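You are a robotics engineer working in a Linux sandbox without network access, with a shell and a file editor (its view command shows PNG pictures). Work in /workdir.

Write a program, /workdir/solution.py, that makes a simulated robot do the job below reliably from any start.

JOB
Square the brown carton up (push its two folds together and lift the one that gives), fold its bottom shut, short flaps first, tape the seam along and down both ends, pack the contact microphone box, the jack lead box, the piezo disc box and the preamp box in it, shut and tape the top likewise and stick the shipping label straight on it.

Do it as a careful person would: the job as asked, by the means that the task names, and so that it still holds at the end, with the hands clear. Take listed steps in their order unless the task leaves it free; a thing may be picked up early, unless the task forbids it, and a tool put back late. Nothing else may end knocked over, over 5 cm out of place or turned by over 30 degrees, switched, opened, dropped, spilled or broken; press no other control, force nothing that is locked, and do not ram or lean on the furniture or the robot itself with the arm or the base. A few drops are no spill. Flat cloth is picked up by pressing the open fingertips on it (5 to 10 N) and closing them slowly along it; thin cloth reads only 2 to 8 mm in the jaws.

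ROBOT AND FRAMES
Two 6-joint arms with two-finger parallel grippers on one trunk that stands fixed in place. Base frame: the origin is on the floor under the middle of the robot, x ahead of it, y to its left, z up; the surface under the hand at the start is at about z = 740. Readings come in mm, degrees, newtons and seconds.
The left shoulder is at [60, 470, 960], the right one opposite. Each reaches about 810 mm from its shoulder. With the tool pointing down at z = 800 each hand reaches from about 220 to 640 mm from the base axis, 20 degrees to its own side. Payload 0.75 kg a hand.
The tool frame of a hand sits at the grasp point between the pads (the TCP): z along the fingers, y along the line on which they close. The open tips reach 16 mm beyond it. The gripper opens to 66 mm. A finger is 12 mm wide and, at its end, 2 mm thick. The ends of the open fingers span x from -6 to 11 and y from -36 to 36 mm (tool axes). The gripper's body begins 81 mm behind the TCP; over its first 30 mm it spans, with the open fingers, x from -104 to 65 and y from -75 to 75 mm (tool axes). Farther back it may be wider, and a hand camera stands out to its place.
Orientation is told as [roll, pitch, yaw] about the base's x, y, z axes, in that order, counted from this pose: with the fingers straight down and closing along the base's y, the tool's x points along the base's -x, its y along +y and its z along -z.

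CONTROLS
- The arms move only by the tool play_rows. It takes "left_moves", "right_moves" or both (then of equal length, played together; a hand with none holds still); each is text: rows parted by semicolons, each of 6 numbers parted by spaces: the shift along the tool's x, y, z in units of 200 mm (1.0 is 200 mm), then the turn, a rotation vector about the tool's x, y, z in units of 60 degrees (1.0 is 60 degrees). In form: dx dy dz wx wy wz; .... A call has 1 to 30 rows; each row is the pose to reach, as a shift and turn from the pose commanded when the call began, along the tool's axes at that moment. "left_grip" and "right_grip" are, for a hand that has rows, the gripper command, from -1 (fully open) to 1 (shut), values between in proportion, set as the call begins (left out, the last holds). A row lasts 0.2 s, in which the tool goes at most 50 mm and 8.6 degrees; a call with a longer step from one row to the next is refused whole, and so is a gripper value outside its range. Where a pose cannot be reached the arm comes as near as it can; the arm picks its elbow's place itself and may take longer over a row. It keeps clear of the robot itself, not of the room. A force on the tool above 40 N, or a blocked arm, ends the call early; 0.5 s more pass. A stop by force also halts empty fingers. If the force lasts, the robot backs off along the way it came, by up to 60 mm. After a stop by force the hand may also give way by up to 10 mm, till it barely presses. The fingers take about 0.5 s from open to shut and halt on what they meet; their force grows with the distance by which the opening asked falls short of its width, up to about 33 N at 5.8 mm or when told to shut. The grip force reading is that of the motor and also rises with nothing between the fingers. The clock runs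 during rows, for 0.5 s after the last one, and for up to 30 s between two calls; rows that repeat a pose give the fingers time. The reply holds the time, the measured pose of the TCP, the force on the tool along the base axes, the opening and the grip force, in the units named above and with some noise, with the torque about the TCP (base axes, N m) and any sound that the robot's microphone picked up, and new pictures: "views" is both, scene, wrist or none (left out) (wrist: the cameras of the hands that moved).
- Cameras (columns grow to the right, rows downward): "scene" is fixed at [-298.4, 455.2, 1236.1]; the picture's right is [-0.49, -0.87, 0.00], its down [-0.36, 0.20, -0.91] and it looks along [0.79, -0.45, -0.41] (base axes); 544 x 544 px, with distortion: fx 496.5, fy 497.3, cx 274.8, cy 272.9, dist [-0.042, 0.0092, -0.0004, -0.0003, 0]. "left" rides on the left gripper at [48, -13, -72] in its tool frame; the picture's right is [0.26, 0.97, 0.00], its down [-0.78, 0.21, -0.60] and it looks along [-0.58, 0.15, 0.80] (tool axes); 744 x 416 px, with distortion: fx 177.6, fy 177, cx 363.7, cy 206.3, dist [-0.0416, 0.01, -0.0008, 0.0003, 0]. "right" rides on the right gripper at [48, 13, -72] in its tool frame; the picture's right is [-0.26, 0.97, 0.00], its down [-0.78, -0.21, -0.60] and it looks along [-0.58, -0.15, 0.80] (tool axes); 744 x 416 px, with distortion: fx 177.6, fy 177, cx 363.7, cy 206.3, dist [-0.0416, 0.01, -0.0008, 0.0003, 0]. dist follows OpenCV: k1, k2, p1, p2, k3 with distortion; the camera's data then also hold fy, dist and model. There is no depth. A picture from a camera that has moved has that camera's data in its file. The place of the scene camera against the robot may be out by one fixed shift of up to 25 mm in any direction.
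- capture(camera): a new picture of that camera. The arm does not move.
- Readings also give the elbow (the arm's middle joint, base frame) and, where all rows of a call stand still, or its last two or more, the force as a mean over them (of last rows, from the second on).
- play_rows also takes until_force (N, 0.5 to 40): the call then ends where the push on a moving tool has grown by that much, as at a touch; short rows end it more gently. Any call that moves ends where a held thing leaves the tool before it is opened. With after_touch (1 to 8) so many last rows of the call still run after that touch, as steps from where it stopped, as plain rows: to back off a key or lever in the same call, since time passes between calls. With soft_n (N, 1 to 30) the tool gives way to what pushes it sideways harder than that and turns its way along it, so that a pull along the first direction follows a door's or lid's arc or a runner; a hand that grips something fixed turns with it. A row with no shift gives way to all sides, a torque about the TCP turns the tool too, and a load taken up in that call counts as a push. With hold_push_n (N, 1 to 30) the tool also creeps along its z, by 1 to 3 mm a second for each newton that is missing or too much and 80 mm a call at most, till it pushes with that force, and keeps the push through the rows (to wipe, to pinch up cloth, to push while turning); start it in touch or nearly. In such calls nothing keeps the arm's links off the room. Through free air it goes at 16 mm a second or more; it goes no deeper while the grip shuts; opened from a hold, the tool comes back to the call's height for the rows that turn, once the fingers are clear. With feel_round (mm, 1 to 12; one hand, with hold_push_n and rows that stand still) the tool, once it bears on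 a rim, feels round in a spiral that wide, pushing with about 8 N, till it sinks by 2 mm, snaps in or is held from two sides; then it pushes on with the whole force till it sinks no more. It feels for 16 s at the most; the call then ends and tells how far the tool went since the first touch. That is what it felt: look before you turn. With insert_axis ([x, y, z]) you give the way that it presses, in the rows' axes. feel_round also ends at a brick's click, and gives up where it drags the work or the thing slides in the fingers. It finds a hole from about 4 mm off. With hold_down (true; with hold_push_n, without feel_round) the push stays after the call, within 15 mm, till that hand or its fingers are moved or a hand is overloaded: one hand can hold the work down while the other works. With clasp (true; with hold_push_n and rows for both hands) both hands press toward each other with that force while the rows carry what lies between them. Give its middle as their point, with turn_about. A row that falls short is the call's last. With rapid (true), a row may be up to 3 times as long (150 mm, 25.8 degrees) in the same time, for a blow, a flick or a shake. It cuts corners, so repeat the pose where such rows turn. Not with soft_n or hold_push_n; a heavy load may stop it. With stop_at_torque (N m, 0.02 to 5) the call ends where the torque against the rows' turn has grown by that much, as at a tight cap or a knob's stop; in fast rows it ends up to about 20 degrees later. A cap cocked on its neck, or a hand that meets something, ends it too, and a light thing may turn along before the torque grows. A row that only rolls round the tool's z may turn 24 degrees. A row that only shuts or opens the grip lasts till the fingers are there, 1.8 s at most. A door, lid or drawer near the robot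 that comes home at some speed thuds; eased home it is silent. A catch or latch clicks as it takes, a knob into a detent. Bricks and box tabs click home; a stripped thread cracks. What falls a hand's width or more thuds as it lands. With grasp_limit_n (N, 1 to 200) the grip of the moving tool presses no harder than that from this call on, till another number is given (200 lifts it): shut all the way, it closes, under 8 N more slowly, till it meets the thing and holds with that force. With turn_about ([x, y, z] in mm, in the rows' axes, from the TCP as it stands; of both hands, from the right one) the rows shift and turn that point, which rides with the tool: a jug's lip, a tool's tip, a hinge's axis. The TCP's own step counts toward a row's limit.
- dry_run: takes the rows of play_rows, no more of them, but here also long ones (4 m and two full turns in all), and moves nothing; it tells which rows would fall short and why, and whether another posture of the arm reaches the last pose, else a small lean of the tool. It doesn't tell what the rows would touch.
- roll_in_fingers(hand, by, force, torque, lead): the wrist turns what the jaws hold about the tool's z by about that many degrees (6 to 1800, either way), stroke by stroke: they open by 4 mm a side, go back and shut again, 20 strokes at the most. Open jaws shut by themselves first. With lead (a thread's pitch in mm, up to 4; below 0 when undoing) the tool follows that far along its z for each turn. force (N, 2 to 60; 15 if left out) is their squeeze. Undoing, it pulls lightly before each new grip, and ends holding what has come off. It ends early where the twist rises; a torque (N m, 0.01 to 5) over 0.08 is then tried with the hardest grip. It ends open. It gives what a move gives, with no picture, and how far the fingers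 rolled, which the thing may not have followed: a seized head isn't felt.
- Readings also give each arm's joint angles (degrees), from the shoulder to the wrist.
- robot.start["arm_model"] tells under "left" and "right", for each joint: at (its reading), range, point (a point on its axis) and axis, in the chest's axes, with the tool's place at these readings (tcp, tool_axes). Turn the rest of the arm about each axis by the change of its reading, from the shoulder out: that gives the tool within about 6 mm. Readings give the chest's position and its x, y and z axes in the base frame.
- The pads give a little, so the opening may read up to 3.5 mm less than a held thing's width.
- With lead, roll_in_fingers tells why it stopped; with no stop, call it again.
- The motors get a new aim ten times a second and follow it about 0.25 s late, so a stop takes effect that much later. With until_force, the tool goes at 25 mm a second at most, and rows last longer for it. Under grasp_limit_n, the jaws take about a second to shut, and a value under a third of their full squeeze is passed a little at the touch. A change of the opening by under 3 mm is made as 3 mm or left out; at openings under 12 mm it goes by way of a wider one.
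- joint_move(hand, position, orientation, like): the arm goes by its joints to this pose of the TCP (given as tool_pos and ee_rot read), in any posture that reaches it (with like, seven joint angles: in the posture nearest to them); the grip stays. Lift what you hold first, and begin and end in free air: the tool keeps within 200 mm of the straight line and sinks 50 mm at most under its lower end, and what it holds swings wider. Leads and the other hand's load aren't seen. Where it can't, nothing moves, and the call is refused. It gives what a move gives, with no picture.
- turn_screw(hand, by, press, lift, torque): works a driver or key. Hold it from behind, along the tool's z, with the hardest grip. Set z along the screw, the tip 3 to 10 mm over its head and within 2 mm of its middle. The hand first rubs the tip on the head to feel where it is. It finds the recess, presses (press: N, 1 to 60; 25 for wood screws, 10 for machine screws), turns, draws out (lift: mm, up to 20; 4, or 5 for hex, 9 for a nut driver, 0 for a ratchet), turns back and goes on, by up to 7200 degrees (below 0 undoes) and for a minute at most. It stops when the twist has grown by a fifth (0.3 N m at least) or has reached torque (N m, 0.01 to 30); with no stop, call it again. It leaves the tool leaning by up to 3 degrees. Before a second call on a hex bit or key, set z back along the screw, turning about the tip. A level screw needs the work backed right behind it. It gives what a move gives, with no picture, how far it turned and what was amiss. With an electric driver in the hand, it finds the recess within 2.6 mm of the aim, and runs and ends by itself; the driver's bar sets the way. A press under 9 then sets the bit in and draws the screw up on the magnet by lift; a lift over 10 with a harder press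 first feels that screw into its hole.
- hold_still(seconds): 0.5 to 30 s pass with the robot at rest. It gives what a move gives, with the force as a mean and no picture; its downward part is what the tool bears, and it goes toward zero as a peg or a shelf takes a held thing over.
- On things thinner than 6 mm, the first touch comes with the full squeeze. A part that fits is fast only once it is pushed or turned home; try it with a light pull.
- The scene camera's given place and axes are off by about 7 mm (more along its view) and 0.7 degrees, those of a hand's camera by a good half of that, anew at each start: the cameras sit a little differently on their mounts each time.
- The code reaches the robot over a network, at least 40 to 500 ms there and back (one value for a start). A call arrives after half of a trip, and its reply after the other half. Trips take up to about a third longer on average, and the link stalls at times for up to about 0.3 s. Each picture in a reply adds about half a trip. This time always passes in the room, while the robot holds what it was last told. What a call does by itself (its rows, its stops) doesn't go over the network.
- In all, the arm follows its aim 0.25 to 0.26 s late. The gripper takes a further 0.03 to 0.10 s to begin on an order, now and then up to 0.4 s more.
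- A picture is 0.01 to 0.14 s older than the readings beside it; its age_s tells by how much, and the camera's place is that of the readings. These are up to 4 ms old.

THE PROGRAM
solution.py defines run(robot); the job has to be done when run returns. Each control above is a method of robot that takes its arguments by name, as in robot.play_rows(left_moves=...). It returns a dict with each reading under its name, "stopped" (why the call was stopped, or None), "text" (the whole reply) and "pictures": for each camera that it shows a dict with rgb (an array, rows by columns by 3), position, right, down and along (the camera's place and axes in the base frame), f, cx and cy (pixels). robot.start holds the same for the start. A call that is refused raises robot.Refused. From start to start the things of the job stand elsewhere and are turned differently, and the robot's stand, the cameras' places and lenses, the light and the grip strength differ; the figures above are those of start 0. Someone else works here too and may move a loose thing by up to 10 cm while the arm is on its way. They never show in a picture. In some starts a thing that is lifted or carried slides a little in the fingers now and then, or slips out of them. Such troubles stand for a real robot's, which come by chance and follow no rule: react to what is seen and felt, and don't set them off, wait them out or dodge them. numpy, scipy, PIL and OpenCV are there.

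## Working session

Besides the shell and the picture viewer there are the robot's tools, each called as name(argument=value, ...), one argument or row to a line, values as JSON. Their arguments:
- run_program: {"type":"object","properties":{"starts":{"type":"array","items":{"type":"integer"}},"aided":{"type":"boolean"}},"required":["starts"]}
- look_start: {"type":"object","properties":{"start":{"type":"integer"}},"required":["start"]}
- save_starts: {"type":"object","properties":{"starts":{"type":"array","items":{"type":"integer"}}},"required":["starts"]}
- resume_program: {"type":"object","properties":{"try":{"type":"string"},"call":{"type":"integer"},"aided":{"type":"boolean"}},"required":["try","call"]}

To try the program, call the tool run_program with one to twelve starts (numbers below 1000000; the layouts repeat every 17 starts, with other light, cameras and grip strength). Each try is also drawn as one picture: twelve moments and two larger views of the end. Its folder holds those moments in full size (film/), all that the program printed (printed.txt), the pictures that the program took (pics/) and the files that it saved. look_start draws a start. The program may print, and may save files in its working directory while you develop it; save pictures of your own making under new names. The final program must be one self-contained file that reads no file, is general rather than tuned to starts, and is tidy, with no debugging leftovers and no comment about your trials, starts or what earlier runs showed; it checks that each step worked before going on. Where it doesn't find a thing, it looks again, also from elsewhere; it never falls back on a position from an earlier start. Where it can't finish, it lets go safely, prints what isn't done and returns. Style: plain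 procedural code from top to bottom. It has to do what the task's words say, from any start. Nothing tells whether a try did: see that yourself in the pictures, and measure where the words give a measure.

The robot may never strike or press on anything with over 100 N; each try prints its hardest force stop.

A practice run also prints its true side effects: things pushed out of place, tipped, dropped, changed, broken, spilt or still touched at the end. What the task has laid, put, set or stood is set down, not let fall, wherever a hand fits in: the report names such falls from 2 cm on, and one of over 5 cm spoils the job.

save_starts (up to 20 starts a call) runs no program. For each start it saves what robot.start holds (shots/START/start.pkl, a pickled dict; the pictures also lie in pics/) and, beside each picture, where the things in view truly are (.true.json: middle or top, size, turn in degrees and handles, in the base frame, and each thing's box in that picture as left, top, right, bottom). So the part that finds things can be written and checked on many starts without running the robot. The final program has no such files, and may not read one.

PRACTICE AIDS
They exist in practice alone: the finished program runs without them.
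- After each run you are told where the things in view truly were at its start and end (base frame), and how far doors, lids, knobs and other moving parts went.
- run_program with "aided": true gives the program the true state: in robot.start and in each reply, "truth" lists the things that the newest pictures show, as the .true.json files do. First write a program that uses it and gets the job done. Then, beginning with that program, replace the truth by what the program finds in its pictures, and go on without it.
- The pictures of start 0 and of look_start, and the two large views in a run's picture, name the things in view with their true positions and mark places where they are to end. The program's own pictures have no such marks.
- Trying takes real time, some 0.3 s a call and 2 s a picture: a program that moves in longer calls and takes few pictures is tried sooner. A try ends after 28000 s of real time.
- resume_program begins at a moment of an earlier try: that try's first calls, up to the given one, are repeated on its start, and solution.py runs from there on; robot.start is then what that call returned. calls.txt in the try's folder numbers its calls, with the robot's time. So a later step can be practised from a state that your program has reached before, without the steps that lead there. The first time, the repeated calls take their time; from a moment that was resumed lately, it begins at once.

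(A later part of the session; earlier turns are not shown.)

```bash
cd /workdir && cat src/3shapes.py src/4route.py
```

```text
# ---------------------------------------------------------------- shapes of things

def solid(corners):
    """A convex body: its faces' planes, which of them are broad enough to show, and points along its edges."""
    corners = np.array(corners, float)
    hull, marks = ConvexHull(corners), []
    faces, numbers = np.unique(hull.equations.round(5), axis=0, return_inverse=True)
    for a, triangle, neighbours in zip(numbers.ravel(), hull.simplices, hull.neighbors):
        for k, b in enumerate(numbers.ravel()[neighbours]):
            start, end = corners[np.delete(triangle, k)]
            if a < b and norm(end - start) > 5:
                shares = np.linspace(0, 1, 2 * int(norm(end - start) // 9 + 1) + 1)[1::2]
                marks += [(start + t * (end - start), unit(end - start), (a, b)) for t in shares]
    points, ways, pairs = map(np.array, zip(*marks))
    depths = np.ptp(corners @ faces[:, :3].T, axis=0)
    return dict(normals=faces[:, :3], reach=-faces[:, 3], broad=(depths < 4) | (depths.min() > 4),
                points=points, ways=ways, faces=pairs)


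def block(x, y, z):
    return solid([(a * x, b * y, c * z) for a in (-0.5, 0.5) for b in (-0.5, 0.5) for c in (-0.5, 0.5)])


def drum(radius, height):
    return solid([radius * heading(a) + b * height * EZ for a in range(0, 360, 15) for b in (-0.5, 0.5)])


LONG, SHORT, DEEP, FLAP, CARD = 210.0, 150.0, 96.0, 76.0, 3.5
WALLS = (block(LONG, CARD, DEEP), block(SHORT, CARD, DEEP - 8))
FLAPS = (block(LONG - 4, CARD, FLAP), block(SHORT - 4, CARD, FLAP))
BOXES = {"contact microphone box": (78, 52, 36), "jack lead box": (84, 50, 32),
         "piezo disc box": (62, 48, 28), "preamp box": (66, 46, 34)}
BOX_SHAPES = {name: block(*size) for name, size in BOXES.items()}
ROLL, HANDLE, ROLLER = drum(54.5, 48), block(128, 22, 30), V(186.5, -33, 0)
LABEL = block(114, 76, 0.2)
LEAFLET = solid([(x, y, z) for x, z in ((235, 0), (400, 270), (560, 270), (560, 0)) for y in (-250, 230)])
FINGER = [solid([(x, y, z) for xs, ys, z in ends for x in xs for y in ys]) for ends in (
    (((-2, 9), (0, 2), 16), ((-20, 20), (3, 22), -35)), (((-20, 26), (3, 26), -40), ((-24, 34), (4, 28), -66)))]


def finger_parts(pose, width):
    p, R = pose
    return [(shape, p + s * width / 2 * R[:, 1], R * V(1, s, 1)) for s in (-1, 1) for shape in FINGER]


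def carton_parts(c):
    """The carton's panels. Its sides count back, left, front, right; flaps are shut at 90 and open at 0."""
    R = about_z(c["phi"]) @ spin(EX * (c["tilt"] - 90))
    z = c["z"] if c["tilt"] else TABLE + CARD + SHORT / 2 * sind(c["theta"])
    middle, a, b = V(c["x"], c["y"], z), LONG / 2 * EX, SHORT / 2 * heading(c["theta"])
    parts = []
    for i, (to_wall, along) in enumerate(((-b, a), (a, b), (b, -a), (-a, -b))):
        along = unit(along)
        out = np.cross(along, EZ)
        wall = to_wall + CARD / 2 * out
        parts.append((WALLS[i % 2], middle + R @ wall, R @ np.column_stack([along, -out, EZ])))
        for up, angle in ((EZ, c["upper%d" % i]), (-EZ, c["lower"] + c["sway"] * (1, 0, -1, 0)[i])):
            way = up * cosd(angle) - out * sind(angle)
            hinge = wall + up * (DEEP / 2 - 4 * (i % 2))
            parts.append((FLAPS[i % 2], middle + R @ (hinge + FLAP / 2 * way),
                          R @ np.column_stack([along, np.cross(way, along), way])))
    return parts


def pose_of(thing):
    p, R = thing.get("base", (ZERO, np.eye(3)))
    return p + R @ V(thing["x"], thing["y"], thing["z"]), R @ about_z(thing["phi"]) @ spin(V(thing["roll"], thing["pitch"], 0))


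def parts_of(name, thing):
    """The solids that make up a thing, each as (shape, position, axes)."""
    if name == "carton":
        return carton_parts(thing)
    p, R = pose_of(thing)
    if name == "gun":
        return [(ROLL, p + R @ V(81, 27, 0), R), (HANDLE, p + R @ V(-44, 0, 0), R)]
    return [(LABEL if name == "label" else BOX_SHAPES[name], p, R)]


def planes(parts):
    """The faces of all the parts as normals and offsets, and where each part's faces begin."""
    normals = [shape["normals"] @ R.T for shape, p, R in parts]
    offsets = [shape["reach"] + n @ p for (shape, p, R), n in zip(parts, normals)]
    return np.vstack(normals), np.concatenate(offsets), np.cumsum([0] + [len(n) for n in normals[:-1]])


def edge_points(parts):
    return np.vstack([p + shape["points"] @ R.T for shape, p, R in parts])


def distance_between(ours, theirs):
    return min(gaps(np.c_[edge_points(a), edge_points(a)[:, 0] * 0], planes(b)).min() for a, b in ((ours, theirs), (theirs, ours)))


# ---------------------------------------------------------------- moves through free air

FINGER_BALLS = V((3, 2, 12, 6), (2, 6, -2, 9), (0, 11, -20, 14), (-6, 15, -48, 16), (18, 15, -52, 16), (2, 14, -70, 18))
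HAND_BALLS = V(*[(0, y, -96, 26) for y in (-56, -28, 0, 28, 56)], (-83, 0, -104, 32), (-45, 0, -110, 20),
               (30, 0, -100, 20), (0, 0, -135, 38), (0, 0, -170, 36), (0, 0, -200, 40))
FIXTURES = [(block(3000, 3000, 100), V(0, 0, TABLE - 50), np.eye(3)), (block(550, 1400, 200), V(-100, 0, 738), np.eye(3)),
            (drum(85, 250), V(60, 470, 920), np.eye(3)), (drum(85, 250), V(60, -470, 920), np.eye(3))]
CLEARANCE = 18


def camera_place(h):
    return V(48, -13 * SIDE[h], -72)


def balls(h, q, width=None):
    """Balls (x, y, z, radius) that cover a hand, what it holds and its arm."""
    elbow, wrist, p, R = chain(h, q)
    finger = FINGER_BALLS + V(0, (opening(h) if width is None else width) / 2, 0, 0)
    hand = np.vstack([finger, finger * V(1, -1, 1, 1), HAND_BALLS, np.r_[camera_place(h), 22], S["held"][h]])
    arm = between([wrist, elbow, shoulder(h)], 6)[:8]
    return np.vstack([np.c_[p + hand[:, :3] @ R.T, hand[:, 3]], np.c_[arm, np.full(len(arm), 42)]])


def obstacles(props=True):
    parts = FIXTURES + S["props"] * props
    return planes(parts + [part for name in WORLD for part in parts_of(name, WORLD[name])])


def gaps(ours, solids):
    """The distance from a set of balls to each of the solids."""
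    normals, offsets, firsts = solids
    return (np.maximum.reduceat(ours[:, :3] @ normals.T - offsets, firsts, axis=1) - ours[:, 3:]).min(axis=0)


def apart(ours, theirs):
    return (np.linalg.norm(ours[:, None, :3] - theirs[:, :3], axis=2) - ours[:, 3:] - theirs[:, 3]).min()


def other(h):
    return HANDS[h == "left"]


def joint_steps(h, a, b):
    poses = [fk(h, a + (b - a) * t) for t in np.linspace(0, 1, 9)]
    pace = 0.7 if len(S["held"][h]) else 1
    return int(max(np.abs(b - a).max() / 8, *(steps(u, v, 36 / 8, 7 / 8) for u, v in zip(poses, poses[1:]))) / pace) + 1


def route(h, goal, width, beside):
    """Joint angles along a free way to the goal, while the other arm stands at `beside`; None if there is none."""
    solids, theirs, start = obstacles(), balls(other(h), beside), S["q"][h]

    def room(q):
        ours = balls(h, q, width)
        return np.r_[gaps(ours, solids), apart(ours, theirs) - 10]

    if room(goal)[-1] < 0:
        return None
    need = np.minimum(np.minimum(room(start), room(goal)), CLEARANCE) - 2
    chance = np.random.default_rng(0)
    for attempt in range(400):
        stops = [start, goal]
        if attempt:
            size = 30 + min(attempt, 200)
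            stops[1:1] = [ik(h, shifted(fk(h, q), size * (0.6 * chance.normal(size=3) + EZ)), q) for q in stops]
            if any(q is None or q[2] < min(start[2], goal[2], 60) for q in stops):
                continue
            stops[1:3] = [q + chance.normal(size=6) * attempt / 12 for q in stops[1:3]]
        plan = [a + (b - a) * t for a, b in zip(stops, stops[1:]) for t in eased(joint_steps(h, a, b))]
        if all(allowed(h, q) and np.all(room(q) >= need) for q in plan):
            return plan
    return None


def schedule(goals, widths):
    """Plans that bring the arms to their goals, together or else one after the other; None if there are none."""
    if len(goals) == 2:
        plans = {h: route(h, goals[h], widths[h], goals[other(h)]) for h in HANDS}
        if all(plans.values()):
            n = max(map(len, plans.values()))
            plans = {h: [S["q"][h]] + plan + plan[-1:] * (n - len(plan)) for h, plan in plans.items()}
            room = [apart(*(balls(h, plans[h][i], widths[h]) for h in HANDS)) for i in range(n + 1)]
            if min(room) >= min(room[0], room[-1], 2 * CLEARANCE) - 2:
                return [{h: plan[1:] for h, plan in plans.items()}]
    for order in (list(goals), list(goals)[::-1]):
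        besides = (S["q"][other(order[0])], goals[order[0]])
        turns = [{h: route(h, goals[h], widths[h], beside)} for h, beside in zip(order, besides)]
        if all(plan for plans in turns for plan in plans.values()):
            return turns
    return None


def swing(goals, grips=None):
    """Take one or both arms through free air to the given joint angles."""
    grips = grips or {}
    if any(q is None for q in goals.values()):
        raise Failed("an arm has no posture for the next step")
    widths = {h: max(opening(h), grips.get(h, 0)) for h in HANDS}
    for attempt in range(3):
        for h in goals:
            if not S["anchored"][h]:
                anchor(h)
            S["trim"][h], S["push"][h] = np.zeros(6), ZERO
        turns = schedule(goals, widths)
        for h in HANDS:
            if turns is None and len(goals) == 2:
                for plans in schedule({h: parked(h)}, widths) or []:
                    drive(plans)
                turns = schedule(goals, widths)
        if turns is None:
            raise Failed("there is no free way for the arms")
        if all(drive(plans, {h: grips[h] for h in plans if h in grips}) for plans in turns):
            return
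    raise Failed("an arm is stopped on its way")


def reach(paths, grips=None):
    """Swing to the first pose of each path, in a posture that serves the whole path."""
    swing({h: posture(h, path) for h, path in paths.items()}, grips)


def viewpoint(h, beside, target, distance, azimuth=0, elevation=70, roll=0):
    """Joint angles for a look at the target, from as near the wanted direction as the arm can get.

    The azimuth counts from the arm's shoulder toward the far side of the table. The other arm stands at `beside`.
    """
    home, solids, theirs = bearing(shoulder(h) - target), obstacles(), balls(other(h), beside, 66)
    for lower, share, more in ((a, b, c) for b in (1, 0.5, 0) for c in (0, 50, 100) for a in range(0, 36, 5)):
        up = elevation - lower
        away = heading(home - SIDE[h] * azimuth * share) * cosd(up) + EZ * sind(up)
        R = frame(-away, heading(home) - 0.5 * EZ) @ about_z(roll * SIDE[h] * share) @ frame(V(-0.22, 0.06 * SIDE[h], 1), EX).T
        q = posture(h, [(target + (distance + more) * away - R @ camera_place(h), R)])
        if q is not None and q[2] > 35:
            ours = balls(h, q, 66)
            if gaps(ours, solids).min() > CLEARANCE and apart(ours, theirs) > 50:
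                return q
    return None


def turn_to(views):
    """Bring the hands' cameras to their views, each given by the arguments of viewpoint."""
    goals = {}
    for h, view in views.items():
        q = viewpoint(h, goals.get(other(h), parked(other(h)) if other(h) in views else S["q"][other(h)]), *view)
        goals[h] = parked(h) if q is None else q
    swing(goals)


def parked(h):
    return branches(h, (V(340, 330 * SIDE[h], 1000), frame(-EZ, -EX)))[0]
```

```bash
cd /workdir && cat src/5see.py src/6find.py
```

```text
# ---------------------------------------------------------------- seeing

HUES = {"carton": [(36, 16, 0.16)], "gun": [(0, 13, 0.3), (29, 10, 0.58)], "contact microphone box": [(148, 28, 0.2)],
        "jack lead box": [(212, 22, 0.27)], "piezo disc box": [(53, 11, 0.42)], "preamp box": [(357, 16, 0.2)]}
OPPONENTS = V((0.12, 0.2, 0.06), (1, -1, 0), (0.5, 0.5, -1))


def ramp(x, low, high):
    return np.clip((x - low) / (high - low), 0, 1)


def likeness(name, rgb):
    """From 0 to 1, how much each pixel of a picture has the thing's colour."""
    hue, saturation, value = np.moveaxis(cv2.cvtColor(rgb.astype(np.float32), cv2.COLOR_RGB2HSV), -1, 0)
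    if name == "label":
        return ramp(value, 130, 200) * ramp(saturation, 0.25, 0.13)
    saturation = saturation * (1 + ramp(value, 225, 250))
    return ramp(value, 12, 35) * np.max([ramp(np.abs(wrap(hue - middle)), 1.4 * width, 0.8 * width)
                                         * ramp(saturation, 0.7 * least, 1.3 * least) for middle, width, least in HUES[name]], axis=0)


def eye(view):
    """The calibrated place and axes of the camera that took a view."""
    c = view["camera"]
    p, R = fk(c, view["arms"][c][0] + S["offset"][c]) if c in HANDS else (ZERO, np.eye(3))
    place, axes = S["seat"][c]
    return p + R @ (place + S["mount"][c][:3]), R @ axes @ spin(S["mount"][c][3:])


def project(view, points):
    p, R = eye(view)
    local = (points - p) @ R
    x, y = np.moveaxis(np.clip(local[..., :2] / np.maximum(local[..., 2:], 1e-3), -3, 3), -1, 0)
    (k1, k2, p1, p2, k3), r2, K = view["dist"], x * x + y * y, view["lens"]
    gain = 1 + r2 * (k1 + r2 * (k2 + r2 * k3))
    return np.stack([K[0, 2] + K[0, 0] * (x * gain + 2 * p1 * x * y + p2 * (r2 + 2 * x * x)),
                     K[1, 2] + K[1, 1] * (y * gain + 2 * p2 * x * y + p1 * (r2 + 2 * y * y))], axis=-1)


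def rays(view, pixels):
    flat = cv2.undistortPoints(pixels.reshape(-1, 1, 2).astype(float), view["lens"], view["dist"])[:, 0]
    ways = np.c_[flat, np.ones(len(flat))] @ eye(view)[1].T
    return ways / np.linalg.norm(ways, axis=1)[:, None]


def sample(image, pixels, outside=0):
    return cv2.remap(image, pixels.astype(np.float32), None, cv2.INTER_LINEAR, borderValue=outside)


def cast(origin, ways, solids):
    """How far each ray goes before it meets one of the solids."""
    normals, offsets, firsts = solids
    slope = ways @ normals.T + 1e-12
    t = (offsets - normals @ origin) / slope
    enter = np.maximum.reduceat(np.where(slope < 0, t, -1e9), firsts, axis=1)
    leave = np.minimum.reduceat(np.where(slope > 0, t, 1e9), firsts, axis=1)
    return np.where((enter < leave) & (enter > 0), enter, 1e4).min(axis=1)


def mask(view):
    """Note how far each pixel of a view sees before the robot is in the way; gives the pixels that see the table."""
    size = view["rgb"].shape
    grid = np.mgrid[1.5:size[0]:4, 1.5:size[1]:4][::-1].transpose(1, 2, 0)
    origin, ways, body, parts = eye(view)[0], rays(view, grid), [], FIXTURES[1:]
    for h, (angles, width) in view["arms"].items():
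        parts += finger_parts(fk(h, angles + S["offset"][h]), width)
        if h != view["camera"]:
            body += list(balls(h, angles + S["offset"][h], width)[2 * len(FINGER_BALLS):] - np.r_[origin, -5])
    body = np.array(body)
    along = ways @ body[:, :3].T
    meets = (along > 0) & (np.sum(body[:, :3] ** 2, axis=1) - along ** 2 < body[:, 3] ** 2)
    free = np.minimum(np.where(meets, along, 1e4).min(axis=1), cast(origin, ways, planes(parts)))
    view["free"] = cv2.resize(cv2.erode(free.reshape(grid.shape[:2]), np.ones((3, 3))), size[1::-1],
                              interpolation=cv2.INTER_NEAREST).astype(np.float32)
    return grid.reshape(-1, 2)[cast(origin, ways, planes(FIXTURES[:1])) < free]


def snap(camera):
    """A picture, white-balanced on the grey mat, with what it takes to place its camera."""
    reply = S["robot"].capture(camera=camera)
    picture = reply["pictures"][camera]
    if camera not in S["seat"]:
        p, R = reading(camera) if camera in HANDS else (ZERO, np.eye(3))
        S["seat"][camera] = (R.T @ (picture["position"] - p),
                             R.T @ np.column_stack([picture["right"], picture["down"], picture["along"]]))
    view = dict(camera=camera, arms={h: (motors(h), opening(h)) for h in HANDS},
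                rgb=np.array(picture["rgb"], np.float32), dist=np.array(picture.get("dist", np.zeros(5)), float),
                lens=V((picture["f"], 0, picture["cx"]), (0, picture.get("fy", picture["f"]), picture["cy"]), (0, 0, 1)))
    columns, rows = mask(view).astype(int).T
    colours = view["rgb"][rows, columns]
    grey = colours[(np.ptp(colours, axis=1) < 0.27 * colours.max(axis=1)) & (colours.max(axis=1) < 240)
                   & (colours.min(axis=1) > 70) & (colours[:, 2] > 0.87 * colours[:, 0])]
    S["cast"].setdefault(camera, [np.ones((1, 3))]).append(grey / grey.mean(axis=1, keepdims=True))
    view["rgb"] /= np.median(np.vstack(S["cast"][camera][:12]), axis=0)
    keep_shot(camera, reply)  #dbg
    return view


def contour(name, view, alone=False):
    """The edge points of a thing that a view shows as the border of a coloured face.

    Gives their numbers, their pixels, the way out of the face, and whether the thing ends there.
    """
    parts, origin = parts_of(name, WORLD[name]), eye(view)[0]
    points = edge_points(parts)
    ways = np.vstack([shape["ways"] @ R.T for shape, p, R in parts])
    normals = np.vstack([shape["normals"][shape["faces"]] @ R.T for shape, p, R in parts])
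    distance = np.linalg.norm(points - origin, axis=1)
    sight = (points - origin) / distance[:, None]
    shown = (np.sum(normals * sight[:, None], axis=2) < 0) & np.vstack([shape["broad"][shape["faces"]] for shape, p, R in parts])
    pixels = project(view, points)
    if alone:
        clear = cast(origin, sight, planes(parts)) > distance - 3
    else:
        clear = np.minimum(cast(origin, sight, obstacles(props=False)), sample(view["free"], pixels[None])[0]) > distance - 3
    ids = np.flatnonzero((shown.sum(axis=1) == 1) & clear)
    if not len(ids):
        return ids, pixels[ids], pixels[ids], clear[ids]
    pixels, outward = pixels[ids], normals[ids, shown[ids, 0].astype(int)]
    out = (project(view, points[ids] + ways[ids]) - pixels) @ V((0, 1), (-1, 0))
    out *= (np.sign(np.sum(out * (project(view, points[ids] + outward) - pixels), axis=1)) / (np.linalg.norm(out, axis=1) + 1e-9))[:, None]
    inside, outside = (cast(origin, rays(view, pixels + k * out), planes(parts)) < distance[ids] + 400 for k in (-3, 4))
    return ids[inside], pixels[inside], out[inside], ~outside[inside]


def edges_near(name, view, pixels, out, scale, span=10):
    """Across each contour point: where colour edges lie (in steps of `scale` pixels) and how well they suit."""
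    across = np.arange(-span - 3, span + 4) * scale
    image = cv2.GaussianBlur(view["rgb"], (0, 0), 0.5 * scale)
    lines = pixels[:, None] + across[:, None] * out[:, None]
    beside = (out @ V((0, 1), (-1, 0)))[:, None] * 1.5 * scale
    colours = sum(sample(image, lines + k * beside) for k in (-1, 0, 1)) / 3
    like, shades = likeness(name, colours), colours @ OPPONENTS.T
    step = np.linalg.norm(shades[:, 2:] - shades[:, :-2], axis=2)
    before, here, after = step[:, 1:-3], step[:, 2:-2], step[:, 3:-1]
    inside, outside = np.maximum(like[:, :-6], like[:, 1:-5]), np.minimum(like[:, 5:-1], like[:, 6:])
    seen = sample(view["free"], lines) > 150
    suit = (here > before) * (here >= after) * here / (here + 15) * inside * (1 - 0.65 * outside) * seen[:, :-6] * seen[:, 6:]
    return np.arange(-span, span + 1) + np.clip(0.5 * (after - before) / (2 * here - after - before + 1e-6), -0.5, 0.5), suit


def refine(names, views, unknowns, scales):
    """Fit unknowns, each (holder, key, spread), so that the things' edges lie on those in the views."""
    spreads, total = V(*[spread for holder, key, spread in unknowns]), np.zeros(len(unknowns))
    for scale in scales:
        seen = [(name, view, *contour(name, view)[:3]) for name in names for view in views]
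        seen = [entry for entry in seen if len(entry[2])]
        if not seen:
            return

        def across():
            points = {name: edge_points(parts_of(name, WORLD[name])) for name in names}
            return np.concatenate([np.sum((project(view, points[name][ids]) - pixels) * out, axis=1)
                                   for name, view, ids, pixels, out in seen]) / scale

        slopes = []
        for holder, key, spread in unknowns:
            holder[key] += 0.01 * spread
            slopes.append(across() / 0.01)
            holder[key] -= 0.01 * spread
        J, change = np.transpose(slopes), np.zeros(len(unknowns))
        places, suit = map(np.vstack, zip(*[edges_near(name, view, pixels, out, scale) for name, view, ids, pixels, out in seen]))
        for width in (4.5, 3.5, 2.6, 2, 1.5, 1.2, 1.2):
            weights = suit * np.exp(-0.5 * ((places - (J @ change)[:, None]) / width) ** 2)
            weights /= (weights.sum(axis=1, keepdims=True) + 0.25) * 2 * width ** 2
            change = np.linalg.solve((J.T * weights.sum(axis=1)) @ J + np.eye(len(unknowns)),
                                     J.T @ np.sum(weights * places, axis=1) - total)
        total += change
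        for (holder, key, spread), amount in zip(unknowns, change * spreads):
            holder[key] += amount


def support(name, views):
    """The share of a thing's visible outline that lies on suitable edges."""
    found = []
    for view in views:
        ids, pixels, out, ends = contour(name, view)
        if ends.any():
            found += list(edges_near(name, view, pixels[ends], out[ends], 1, 2)[1].max(axis=1) > 0.15)
    return sum(found) / (len(found) + 6)


def search(name, views, radius, turns):
    """The places (x, y, phi) round a thing's present one where its outline best parts its colour from the rest."""
    thing, step = WORLD[name], max(radius / 22, 5)
    shifts = np.mgrid[-radius:radius + 1:step, -radius:radius + 1:step, 0:1].reshape(3, -1).T
    maps = [cv2.GaussianBlur(np.where(view["free"] > 300, likeness(name, view["rgb"]), 0).astype(np.float32), (0, 0), 1.5)
            for view in views]
    first, found = thing["phi"], []
    for turn in turns:
        thing["phi"] = first + turn
        points, score = edge_points(parts_of(name, thing)), np.zeros(len(shifts))
        for view, like in zip(views, maps):
            origin = eye(view)[0]
            ids, pixels, out, ends = contour(name, view, alone=True)
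            if ends.any():
                pick = np.flatnonzero(ends)[::1 + ends.sum() // 60]
                moved = points[ids[pick]] + shifts[:, None]
                margin = out[pick] * (1.4 * step * view["lens"][0, 0] / np.linalg.norm(moved - origin, axis=2))[..., None]
                pixels = project(view, moved)
                seen = sample(view["free"], pixels + margin) > 300
                score += np.mean(seen * (sample(like, pixels - margin) - sample(like, pixels + margin)), axis=1)
        found += [(score[i], V(thing["x"], thing["y"], thing["phi"]) + shifts[i]) for i in np.argsort(-score)[:30]]
    thing["phi"], best = first, []
    for score, place in sorted(found, key=lambda entry: -entry[0]):
        if all(norm(place - other_place) > 25 for other_place in best):
            best.append(place)
    return best[:3]


# ---------------------------------------------------------------- finding things

LOOSE = dict(x=8, y=8, z=4, phi=10, roll=7, pitch=7)
FLAT = dict(x=8, y=8, z=1.5, phi=6)
LYING = dict(x=8, y=8, phi=4, theta=6)
UPRIGHT = dict(x=8, y=8, z=1, phi=5, theta=5, upper0=8, upper1=8, upper2=8, upper3=8)
SHUT = dict(x=4, y=4, phi=2, sway=4)
CALIBRATION_VIEWS = ((280, 0, 70, 0), (250, -50, 55, -40), (270, 55, 60, 70), (300, 25, 42, -80), (250, -30, 50, 110),
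                     (270, 70, 50, 0), (280, -60, 60, 40), (210, 0, 62, -110), (330, 10, 38, 25))
COVERS = {"gun": V((80, 25, 0, 58), (140, -15, 0, 36), (180, -28, 0, 32), (-45, 0, 0, 20), (-92, 0, 0, 20)),
          "label": V((-30, 0, 0, 42), (30, 0, 0, 42))}
OTHER_VIEWS = ((300, 0, 70), (290, -60, 55), (290, 60, 55))


def middle_of(name):
    return np.mean([p for shape, p, R in parts_of(name, WORLD[name])], axis=0)


def unknowns_of(name, spreads):
    return [(WORLD[name], key, spread) for key, spread in spreads.items()]


def locate(name, views, spreads, radius=130):
    """Update a thing's pose from the views: near its last place, else within the radius. Tells whether it showed."""
    thing, last = WORLD[name], dict(WORLD[name])

    def attempt(x, y, phi):
        thing.update(last, x=x, y=y, phi=phi)
        refine([name], views, unknowns_of(name, spreads), (5, 3, 2, 1, 1)["base" not in thing:])
        return support(name, views), dict(thing)

    tries = [attempt(last["x"], last["y"], last["phi"])]
    if tries[0][0] < 0.75 and radius:
        thing.update(last)
        turns = range(-90, 90, 15) if name in BOXES else range(-40, 41, 8)
        tries += [attempt(*place) for place in search(name, views, radius, turns)]
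    share, best = max(tries, key=lambda entry: entry[0])
    thing.update(best)  #dbg
    report(name, views, share, len(tries))  #dbg
    thing.update(best if share > 0.55 else last)
    return share > 0.55


def find(name, spreads, hands=HANDS):
    """Go and look at a thing, from other sides too if it does not show."""
    views = []
    for standpoint in OTHER_VIEWS:
        turn_to({h: (middle_of(name) + 30 * SIDE[h] * EY * (len(hands) - 1), *standpoint) for h in hands})
        views = views[-3:] + [snap(camera) for camera in (*hands, "scene")]
        if locate(name, views, spreads, 130 if len(views) <= 3 else 250):
            return WORLD[name]
    raise Failed("the %s is not to be seen" % name)


def carry(h, name, grasp):
    """Note that a hand holds a thing, at the pose `grasp` in the tool's frame."""
    (p, R), cover = grasp, COVERS.get(name, V((0, 0, 0, 48)))
    S["grasp"][h], S["held"][h] = grasp, np.c_[p + cover[:, :3] @ R.T, cover[:, 3]]
    if name == "gun":
        S["load"][h], S["contact"][h] = (3.5, p + R @ V(70, 16, 0)), p + R @ ROLLER


def empty(h):
    S["held"][h], S["load"][h], S["contact"][h] = np.zeros((0, 4)), (0.0, ZERO), 16 * EZ


def bring(h, pose):
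    """The tool pose that brings what the hand holds to a pose."""
    p, R = S["grasp"][h]
    return pose[0] - pose[1] @ R.T @ p, pose[1] @ R.T


def look_in_hand(h, name, spreads, cameras):
    """Measure how a thing sits in the hand. Tells whether it showed."""
    (p, R), (place, axes) = where(h), S["grasp"][h]
    WORLD[name] = dict(base=(p + R @ place, R @ axes), x=0, y=0, z=0, phi=0, roll=0, pitch=0)
    empty(h)
    shown = locate(name, [snap(camera) for camera in cameras], spreads, 0)
    place, axes = pose_of(WORLD.pop(name))
    carry(h, name, (R.T @ (place - p), R.T @ axes))
    return shown


def calibrate():
    """Find the flat carton, and from many looks at it the joints' offsets and the cameras' mounts."""
    S["props"] = [(block(600, 1400, 160), V(500, 0, TABLE), np.eye(3))]
    WORLD["carton"] = dict(x=450, y=0, z=0, phi=90, theta=2, tilt=0, lower=0, sway=0, upper0=0, upper1=0, upper2=0, upper3=0)
    swing({h: parked(h) for h in HANDS}, {h: 66 for h in HANDS})
    unknowns = unknowns_of("carton", dict(x=15, y=15, phi=5))
    unknowns += [(S["offset"][h], i, spread) for h in HANDS for i, spread in enumerate((1, 0.5, 0.5, 3, 2, 3))]
    unknowns += [(S["mount"][c], i, spread) for c in S["mount"]
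                 for i, spread in enumerate(np.repeat((4, 0.3) if c in HANDS else (12, 0.7), 3))]
    for attempt in range(3):
        views = [snap("scene")]
        if not locate("carton", views, dict(x=15, y=15, phi=5), 220):
            find("carton", dict(x=15, y=15, phi=5))
        target = middle_of("carton")
        S["props"][1:] = [(LEAFLET, level(target, TABLE), np.eye(3))]
        for i in range(len(CALIBRATION_VIEWS)):
            turn_to({h: (target + 70 * SIDE[h] * EY, *CALIBRATION_VIEWS[i - 3 * (h == "left")]) for h in HANDS[::(-1) ** i]})
            views += [snap(h) for h in HANDS]
        for scales in ((6, 4, 3, 2), (1, 1, 1)):
            refine(["carton"], views, unknowns, scales)
            for view in views:
                mask(view)
        for h in HANDS:
            resync(h)
        if np.percentile([support("carton", [view]) for view in views], 15) > 0.6:
            return
        for values in (*S["offset"].values(), *S["mount"].values()):
            values[:] = 0
    raise Failed("the cameras do not agree on the carton")


def survey():
    """Find the boxes on the carton's left, and the tape gun and the label on its right."""
    target, views = middle_of("carton"), []
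    for standpoint in OTHER_VIEWS:
        turn_to({"left": (target + 330 * EY, *standpoint), "right": (target - 360 * EY + 30 * EZ, *standpoint)})
        views += [snap(h) for h in HANDS]
    views.append(snap("scene"))
    S["props"] = S["props"][1:]
    guesses = [(name, 310, TABLE + 6 + size[2] / 2, LOOSE) for name, size in BOXES.items()]
    for name, aside, z, spreads in guesses + [("gun", -290, TABLE + 29, FLAT), ("label", -430, TABLE + 75, FLAT)]:
        WORLD[name] = dict(x=target[0], y=target[1] + aside, z=z, phi=0, roll=0, pitch=0)
        if not locate(name, views, spreads, 230):
            find(name, spreads, HANDS[aside < 0:][:1])
    label = WORLD["label"]
    S["props"].append((block(118, 120, 148), level(middle_of("label"), TABLE) + 26 * heading(label["phi"]), about_z(label["phi"])))
```

```bash
cd /workdir && cat src/7carton.py src/8tape.py
```

```text
# ---------------------------------------------------------------- squaring and folding the carton

BENCH = (385.0, -25.0)


def glide(poses, keys, n=6, pushes=None, **options):
    """Move the hands through poses(*key) along the keys; pushes(*key) gives the forces wanted at each key."""
    paths = [poses(*key) for key in between(keys, n)]
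    forces = [pushes(*key) for key in between(keys, n)] if pushes else None
    return play({h: [entry[h] for entry in paths] for h in paths[0]}, push=forces, **options)


def withdraw(hands, by):
    """Let go of any push and move the hands away."""
    for h in hands:
        resync(h)
    go({h: shifted(aim(h), by) for h in hands}, 15)


def paths_of(poses, keys):
    return {h: [poses(*key)[h] for key in keys] for h in poses(*keys[0])}


def headroom(paths, width, *but):
    """How far the hands, without their fingers, keep from the room and the things along the paths; -99 if out of reach."""
    plans, solids = {h: trace(h, path) for h, path in paths.items()}, planes(FIXTURES + things_about(*but))
    if not all(plans.values()):
        return -99
    return min(gaps(balls(h, q, width)[2 * len(FINGER_BALLS):], solids).min() for h, plan in plans.items() for q in plan)


def things_about(*but):
    return S["props"] + [part for name in WORLD if name not in but for part in parts_of(name, WORLD[name])]


def spread_tube(force):
    """Push the two folds together, lift the right one and, if it gives, swing it well up so that the tube stays open."""
    c = WORLD["carton"]
    u, w, flat = heading(c["phi"]), heading(c["phi"] - 90), c["theta"]
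    corner = V(c["x"], c["y"], TABLE) - (LONG - SHORT * cosd(flat)) / 2 * u
    edges = {"left": V(-1.5, 0, 16), "right": V(-5.5, 0, 4)}

    def poses(lane, theta, gap, lift, lean_left, lean_right, *forces):
        left = frame(-u * sind(lean_left) - EZ * cosd(lean_left), u)
        right = frame(u * sind(lean_right) - EZ * cosd(lean_right), -u)
        foot = corner + lane * w + lift * EZ
        return {"left": (foot + (LONG + gap) * u + 10 * sind(lean_left) * EZ - left @ edges["left"], left),
                "right": (foot - (SHORT * cosd(theta) + gap) * u + (7 + SHORT * sind(theta)) * EZ - right @ edges["right"], right)}

    def pushes(*key):
        return {"left": -key[-2] * u - key[-1] * EZ, "right": key[-2] * u}

    def room(lane):
        hands = poses(lane, flat, 5, 0, 25, -2)
        return min(distance_between(finger_parts(pose, 0), things_about("carton")) for pose in hands.values())

    def span():
        return norm(np.subtract(*[where(h)[0] + where(h)[1] @ edges[h] for h in HANDS]))

    lane = max(range(-36, 37, 6), key=lambda lane: min(room(lane), 10) - abs(lane) / 20)
    log("lane %d room %.0f" % (lane, room(lane)))  #dbg
    down, push, lift, swing_up, back = ([(lane, *key) for key in keys] for keys in (
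        [(flat, 5, 70, 25, -2, 0, 0), (flat, 5, 14, 25, -2, 0, 0)],
        [(flat, 5, 0, 25, -2, 0, 2), (flat, 0, 0, 25, -2, 4, 4), (flat, 0, 0, 25, -2, force, 5)],
        [(flat + 4, 0, 0, 25, -2, force, 5), (flat + 10, 0, 0, 25, -2, force, 5), (flat + 24, 0, 0, 25, -2, 0.6 * force, 4)],
        [(48, 0, 0, 27, 3, 5, 3), (66, 0, 0, 30, 8, 2, 2), (44, 0, 0, 27, 3, 0, 0), (22, 0, 0, 25, -2, 0, 0), (22, 6, 10, 25, -2, 0, 0)],
        [(flat, 0, 0, 25, -2, 5, 2), (flat, 3, 0, 25, -2, 0, 0)]))
    reach(paths_of(poses, down + push + lift + swing_up), {h: 0 for h in HANDS})
    glide(poses, down, 5)
    settle(HANDS)
    if glide(poses, down[-1:] + push, 4, pushes) and span() > LONG + SHORT - 8:
        before = span()
        show("pushed %.1f" % before)  #dbg
        if glide(poses, push[-1:] + lift, 5, pushes):
            show("lifted %.1f" % span())  #dbg
            gave = 4 < before - span() < 30
            glide(poses, lift[-1:] + (swing_up if gave else back), 6, pushes)
            if gave:
                c.update(zip("xy", corner + (LONG - SHORT * cosd(20)) / 2 * u), theta=20)
    withdraw(HANDS, 70 * EZ)


def stand_up():
    """Pinch the upper layer's near flap and swing the tube upright about its far end."""
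    c = WORLD["carton"]
    start, height = V(c["x"], c["y"], TABLE) + (DEEP / 2 + FLAP) * heading(c["phi"] - 90), 5 + SHORT * sind(c["theta"])
    end = V(BENCH[0] - 25, np.clip(c["y"], -62, BENCH[1]), TABLE)

    def poses(tilt, lift, back):
        share = (tilt / 90) ** 2
        R = about_z((c["phi"] - 90) * (1 - share))
        flap = R @ about_y(45 + tilt / 2)
        hinge = start + (end - start) * share + lift * EZ + R @ about_y(tilt) @ V(-DEEP - FLAP, 0, height)
        return {"right": (hinge - (FLAP - 8) * flap[:, 0] - back * R[:, 0], frame(flap @ heading(50), flap @ heading(-40)))}

    path = [(0, 10, 20), (0, -38, 20), (0, -38, 0), (0, 0, 0), (20, 6, 0), (45, 10, 0), (70, 14, 0), (90, 14, 0), (90, -2, 0)]
    log("room %.0f" % headroom(paths_of(poses, path), 62, "carton"))  #dbg
    swing({"left": parked("left"), "right": posture("right", paths_of(poses, path)["right"])}, {"right": 62})
    if glide(poses, path[:3], 5):
        show("in")  #dbg
        glide(poses, path[2:4], 3, grips={"right": 0})
        stay(["right"])
        show("shut")  #dbg
        if opening("right") > 1 and glide(poses, path[3:], 6):
            show("stood")  #dbg
            c.update(x=end[0] + CARD + SHORT / 2 * sind(c["theta"]), y=end[1], z=TABLE + FLAP + DEEP / 2, phi=90, tilt=90)
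    grip(["right"], 40)
    withdraw(["right"], -55 * aim("right")[1][:, 2])


def twist_square(beyond):
    """Hold both short flaps, turn them past square against the creases' spring, and back."""
    c = WORLD["carton"]

    def poses(x, y, phi, theta, lift):
        out = heading(phi + theta - 90)
        return {h: (V(x, y, c["z"] + DEEP / 2 + FLAP - 12 + lift) + SIDE[h] * (104 * heading(phi) + 1.5 * out),
                    frame(-EZ, heading(phi + theta))) for h in HANDS}

    now, (x, y) = (c["x"], c["y"], c["phi"], c["theta"]), BENCH
    keys = [(*now, 36), (*now, 22), (*now, 0), (*now, 10), (x, y, 90, (c["theta"] + 90) / 2, 10), (x, y, 92, 90, 10), (x, y, 95, beyond, 10),
            (x, y, 100, 88, 10), (x, y, 100, 88, -2), (x, y, 100, 88, 40)]
    reach(paths_of(poses, keys), {h: 32 for h in HANDS})
    settle(HANDS)
    glide(poses, keys[:3], 4)
    grip(HANDS, 0)
    show("pinched")  #dbg
    if min(map(opening, HANDS)) > 1:
        glide(poses, keys[2:7], 8)
        show("twisted")  #dbg
        glide(poses, keys[6:9], 8)
        c.update(x=x, y=y, phi=100, theta=88)
    grip(HANDS, 40)
    go({h: shifted(aim(h), 40 * EZ) for h in HANDS}, 12)


def crease_short_flaps(place):
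    """Fold both short flaps in and pinch their creases, so that they stay down; carry the carton to (x, y, phi) by them."""
    c = WORLD["carton"]

    def poses(x, y, phi, lift, left, right, radius, width, lean):
        hands = {}
        for h, angle in zip(HANDS, (left, right)):
            out = SIDE[h] * heading(phi)
            hinge = V(x, y, c["z"] + DEEP / 2 - 4 + lift) + LONG / 2 * out
            up, side = EZ * cosd(lean) + out * sind(lean), out * cosd(lean) - EZ * sind(lean)
            hands[h] = tip(on_flap(hinge, out, angle, radius, 4) + width / 2 * side, frame(-up, heading(phi + 90)))
        return hands

    now, rest = (c["x"], c["y"], c["phi"], 0), np.minimum(V(c["upper1"], c["upper3"]) - 12, 60)
    pinch, there = (156, 156, 33, 20, 22), (*place, 0)
    keys = [(*now, *rest, 100, 66, 25), (*now, *rest, 58, 66, 25), (*now, *(rest + 90) / 2, 52, 66, 25), (*now, 90, 90, 46, 66, 25),
            (*now, 120, 120, 40, 66, 25), (*now, *pinch), (*now[:3], 6, *pinch), (*place, 6, *pinch), (*there, *pinch),
            (*there, 110, 110, 42, 66, 25), (*there, 60, 60, 55, 66, 25), (*there, 45, 45, 85, 66, 25)]
    log("room %.0f" % headroom(paths_of(poses, keys), 66, "carton"))  #dbg
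    reach(paths_of(poses, keys), {h: 66 for h in HANDS})
    glide(poses, keys[:6], 5)
    grip(HANDS, pinch[3], 4)
    show("creased")  #dbg
    glide(poses, keys[5:9], 7)
    grip(HANDS, 66, 2)
    glide(poses, keys[8:], 4)
    c.update(zip(("x", "y", "phi"), place), upper1=95, upper3=95)


def on_flap(hinge, out, angle, radius, above):
    return hinge + radius * (EZ * cosd(angle) - out * sind(angle)) + above * (out * cosd(angle) + EZ * sind(angle))


def carton_top():
    """The middle of the carton's top, the way to its left end and the way to its back."""
    c = WORLD["carton"]
    return V(c["x"], c["y"], c["z"] + DEEP / 2), heading(c["phi"]), heading(c["phi"] - 90)


def shut_long_flaps():
    """Fold the front flap with the right hand and the back flap with the left, which then holds both down."""
    top, u, v = carton_top()
    right, left = frame(v * sind(42) - EZ * cosd(42), u), frame(-EZ * cosd(40) - u * sind(40), u)

    def poses(back, back_radius, front, front_radius, *forces):
        hinge = top + (SHORT + CARD) / 2 * v
        behind = on_flap(hinge, v, back, back_radius, 2) if back > 0 else on_flap(hinge, v, back, FLAP, 2) + (back_radius - FLAP) * EZ
        return {"left": tip(behind + max(back, 0) / 3.6 * u - 33 * v + 3.5 * EZ, left),
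                "right": tip(on_flap(top - (SHORT + CARD) / 2 * v, -v, front, front_radius, 4) - max(front, 0) / 5 * u
                             - 33 * (v * cosd(42) + EZ * sind(42)), right)}

    back, front = (min(WORLD["carton"][flap], 0) - 8 for flap in ("upper0", "upper2"))
    keys = [(back, 110, front, 115, 0, 0, 0), (back, 58, front, 62, 0, 0, 0), (0, 58, 0, 62, 0, 0, 0), (12, 58, 14, 63, 5.5, 0, 0),
            (12, 58, 28, 64, 5.5, 0, 2), (12, 58, 45, 60, 4.5, 0, 4), (10, 58, 68, 52, 2, 0, 5), (6, 58, 90, 45, 2, 0, 8),
            (14, 58, 90, 45, 5.5, 0, 8), (28, 60, 90, 45, 6, 2, 8), (45, 58, 90, 45, 4.5, 4, 8), (68, 52, 90, 45, 2.5, 7, 8),
            (90, 44, 90, 45, 0, 10, 8), (90, 44, 90, 45, 0, 16, 0)]
    log("room %.0f" % headroom(paths_of(poses, keys), 66, "carton"))  #dbg
    reach(paths_of(poses, keys), {h: 66 for h in HANDS})
    glide(poses, keys[:3], 4 + int(-min(back, front) / 12))
    for part in (keys[2:8], keys[7:]):
        glide(poses, part, 4, lambda *key: {"left": -key[4] * v - key[5] * EZ, "right": key[4] * v - key[6] * EZ})
        show("long")  #dbg
    go({"right": shifted(aim("right"), 70 * (EZ - v))}, 15)
    WORLD["carton"].update(upper0=90, upper1=92, upper2=90, upper3=92)


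# ---------------------------------------------------------------- taping

GUN_IN_HAND = dict(x=5, y=1, z=3, phi=1.5, roll=1.5, pitch=4)
TAIL = 52


def take_gun():
    """Grip the gun's handle next to the roll and lift it. Gives the pose in which it lay."""
    p, R = rest = pose_of(find("gun", FLAT, ["right"]))
    grasp = (p - 2 * EZ, R @ frame(V(sind(32), 0, -cosd(32)), EX))
    reach({"right": [shifted(grasp, 65 * EZ), grasp, shifted(grasp, 200 * EZ)]}, {"right": 54})
    settle(["right"])
    go({"right": grasp}, 14)
    grip(["right"], 0, 4)
    show("gun", ["right"])  #dbg
    hanging = frame(V(sind(36.5), 0, -cosd(36.5)), EX).T
    del WORLD["gun"]
    carry("right", "gun", (hanging @ V(0, 0, 2), hanging))
    go({"right": shifted(grasp, 120 * EZ)}, 12)
    return rest


def return_gun(rest):
    """Lay the gun down where it lay."""
    down = bring("right", rest)
    reach({"right": [shifted(down, 90 * EZ), down]})
    go({"right": shifted(down, 20 * EZ)}, 14)
    settle(["right"])
    go({"right": shifted(down, -2 * EZ)}, 5)
    show("gun down", ["right"])  #dbg
    empty("right")
    grip(["right"], 54)
    go({"right": shifted(down, 80 * EZ)}, 14)
    WORLD["gun"] = dict(zip("xyz", rest[0]), phi=bearing(rest[1][:, 0]), roll=0, pitch=0)


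def tape_seam():
    """Roll the tape up the right end, along the seam and down the left end, and cut it there."""
    top, u, v = carton_top()
    wall, lid = LONG / 2 + CARD + 12, CARD / 2 + 12

    def poses(along, height, lean, *forces):
        top, u, v = carton_top()
        R = frame(-v, -EZ * cosd(lean) - u * sind(lean))
        return {"right": bring("right", (top + along * u + height * EZ - R @ ROLLER, R))}

    def roll(keys, normal, n=5):
        for key in keys:
            glide(poses, [course[-1], key], n, lambda *key: {"right": key[3] * u - key[4] * EZ})
            course.append(key)
            correct("right", normal, 0.7 * (normal is not ZERO or not any(key[3:])))
            true_roller("%4.0f %3.0f %3.0f" % key[:3], *carton_top()[:2])  #dbg

    course = [(-wall - 35, 30, -25, 0, 0)]
    go({"right": shifted(aim("right"), 80 * EZ)})
    reach(paths_of(poses, course + [(-wall - 20, -TAIL, -40), (-wall, lid, -30), (0, lid, -12), (wall, lid, 45), (wall, -TAIL, 62), (wall, -TAIL, 30)]))
    settle(["right"])
    look_in_hand("right", "gun", GUN_IN_HAND, ("right", "scene"))
    log("grasp %s %s" % (S["grasp"]["right"][0].round(1), S["contact"]["right"].round(1)))  #dbg
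    look_at_seam()
    S["heard"] = ""
    roll([(-wall - 22, -TAIL, -40, 0, 0)], ZERO, 9)
    roll([(-wall - 10, -TAIL, -40, 0, 0)], ZERO, 3)
    roll([(-wall, -TAIL, -40, 5, 0), (-wall, -30, -40, 5, -2), (-wall, -8, -37, 4, -2)], u)
    roll([(-wall + 2, lid - 6, -33, 2, -1), (-wall + 14, lid, -28, 1, 4)], ZERO)
    roll([(-85, lid, -22, 1, 8), (-58, lid, -17, 1, 9), (-30, lid, -15, 1, 9)], EZ)
    hold_from_behind(top, u, v)
    look_at_seam()
    roll([(5, lid, -12, 1, 9), (40, lid, -5, 1, 10), (72, lid, 12, 1, 9)], EZ, 7)
    look_at_seam()
    roll([(96, lid, 30, 0, 7)], EZ, 7)
    roll([(wall - 3, lid - 6, 45, -1, 3)], ZERO, 6)
    roll([(wall, -12, 55, -3, 3), (wall, -32, 60, -4, 3), (wall, -TAIL, 60, -4, 2)], u)
    for lean in (50, 42, 35, 28):
        if "snap" not in S["heard"]:
            roll([(wall + max(40 - lean, 0) / 2.2, -TAIL, lean, -3, 0)], u, 4)
    roll([(wall + 30, -TAIL + 10, min(course[-1][2], 35), 0, 0), (wall + 30, lid + 25, 15, 0, 0)], ZERO, 7)
    withdraw(["left"], 50 * EZ + 40 * v)


def look_at_seam():
    locate("carton", [snap("scene"), snap("left")], SHUT, 0)


def hold_from_behind(top, u, v):
    """Move the left hand from the seam to the back flap, where it keeps the carton from sliding."""
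    back = about_z(17) @ v
    side = tip(top + 15 * u + 56 * v + 4 * EZ, frame(-back * sind(52) - EZ * cosd(52), back))
    now = aim("left")
    S["push"]["left"] = ZERO
    go({"left": shifted(now, 20 * u + 25 * EZ)}, 8)
    go({"left": shifted(now, 60 * u + 50 * v + 45 * EZ)}, 18)
    go({"left": shifted(side, 25 * EZ + 10 * v)}, 18)
    path = line(aim("left"), side, evenly(4)) + [side] * 3
    play({"left": path}, push=[{"left": -force * EZ} for force in (0, 0, 0, 2, 7, 12, 14)])
    show("behind", ["left"])  #dbg
```

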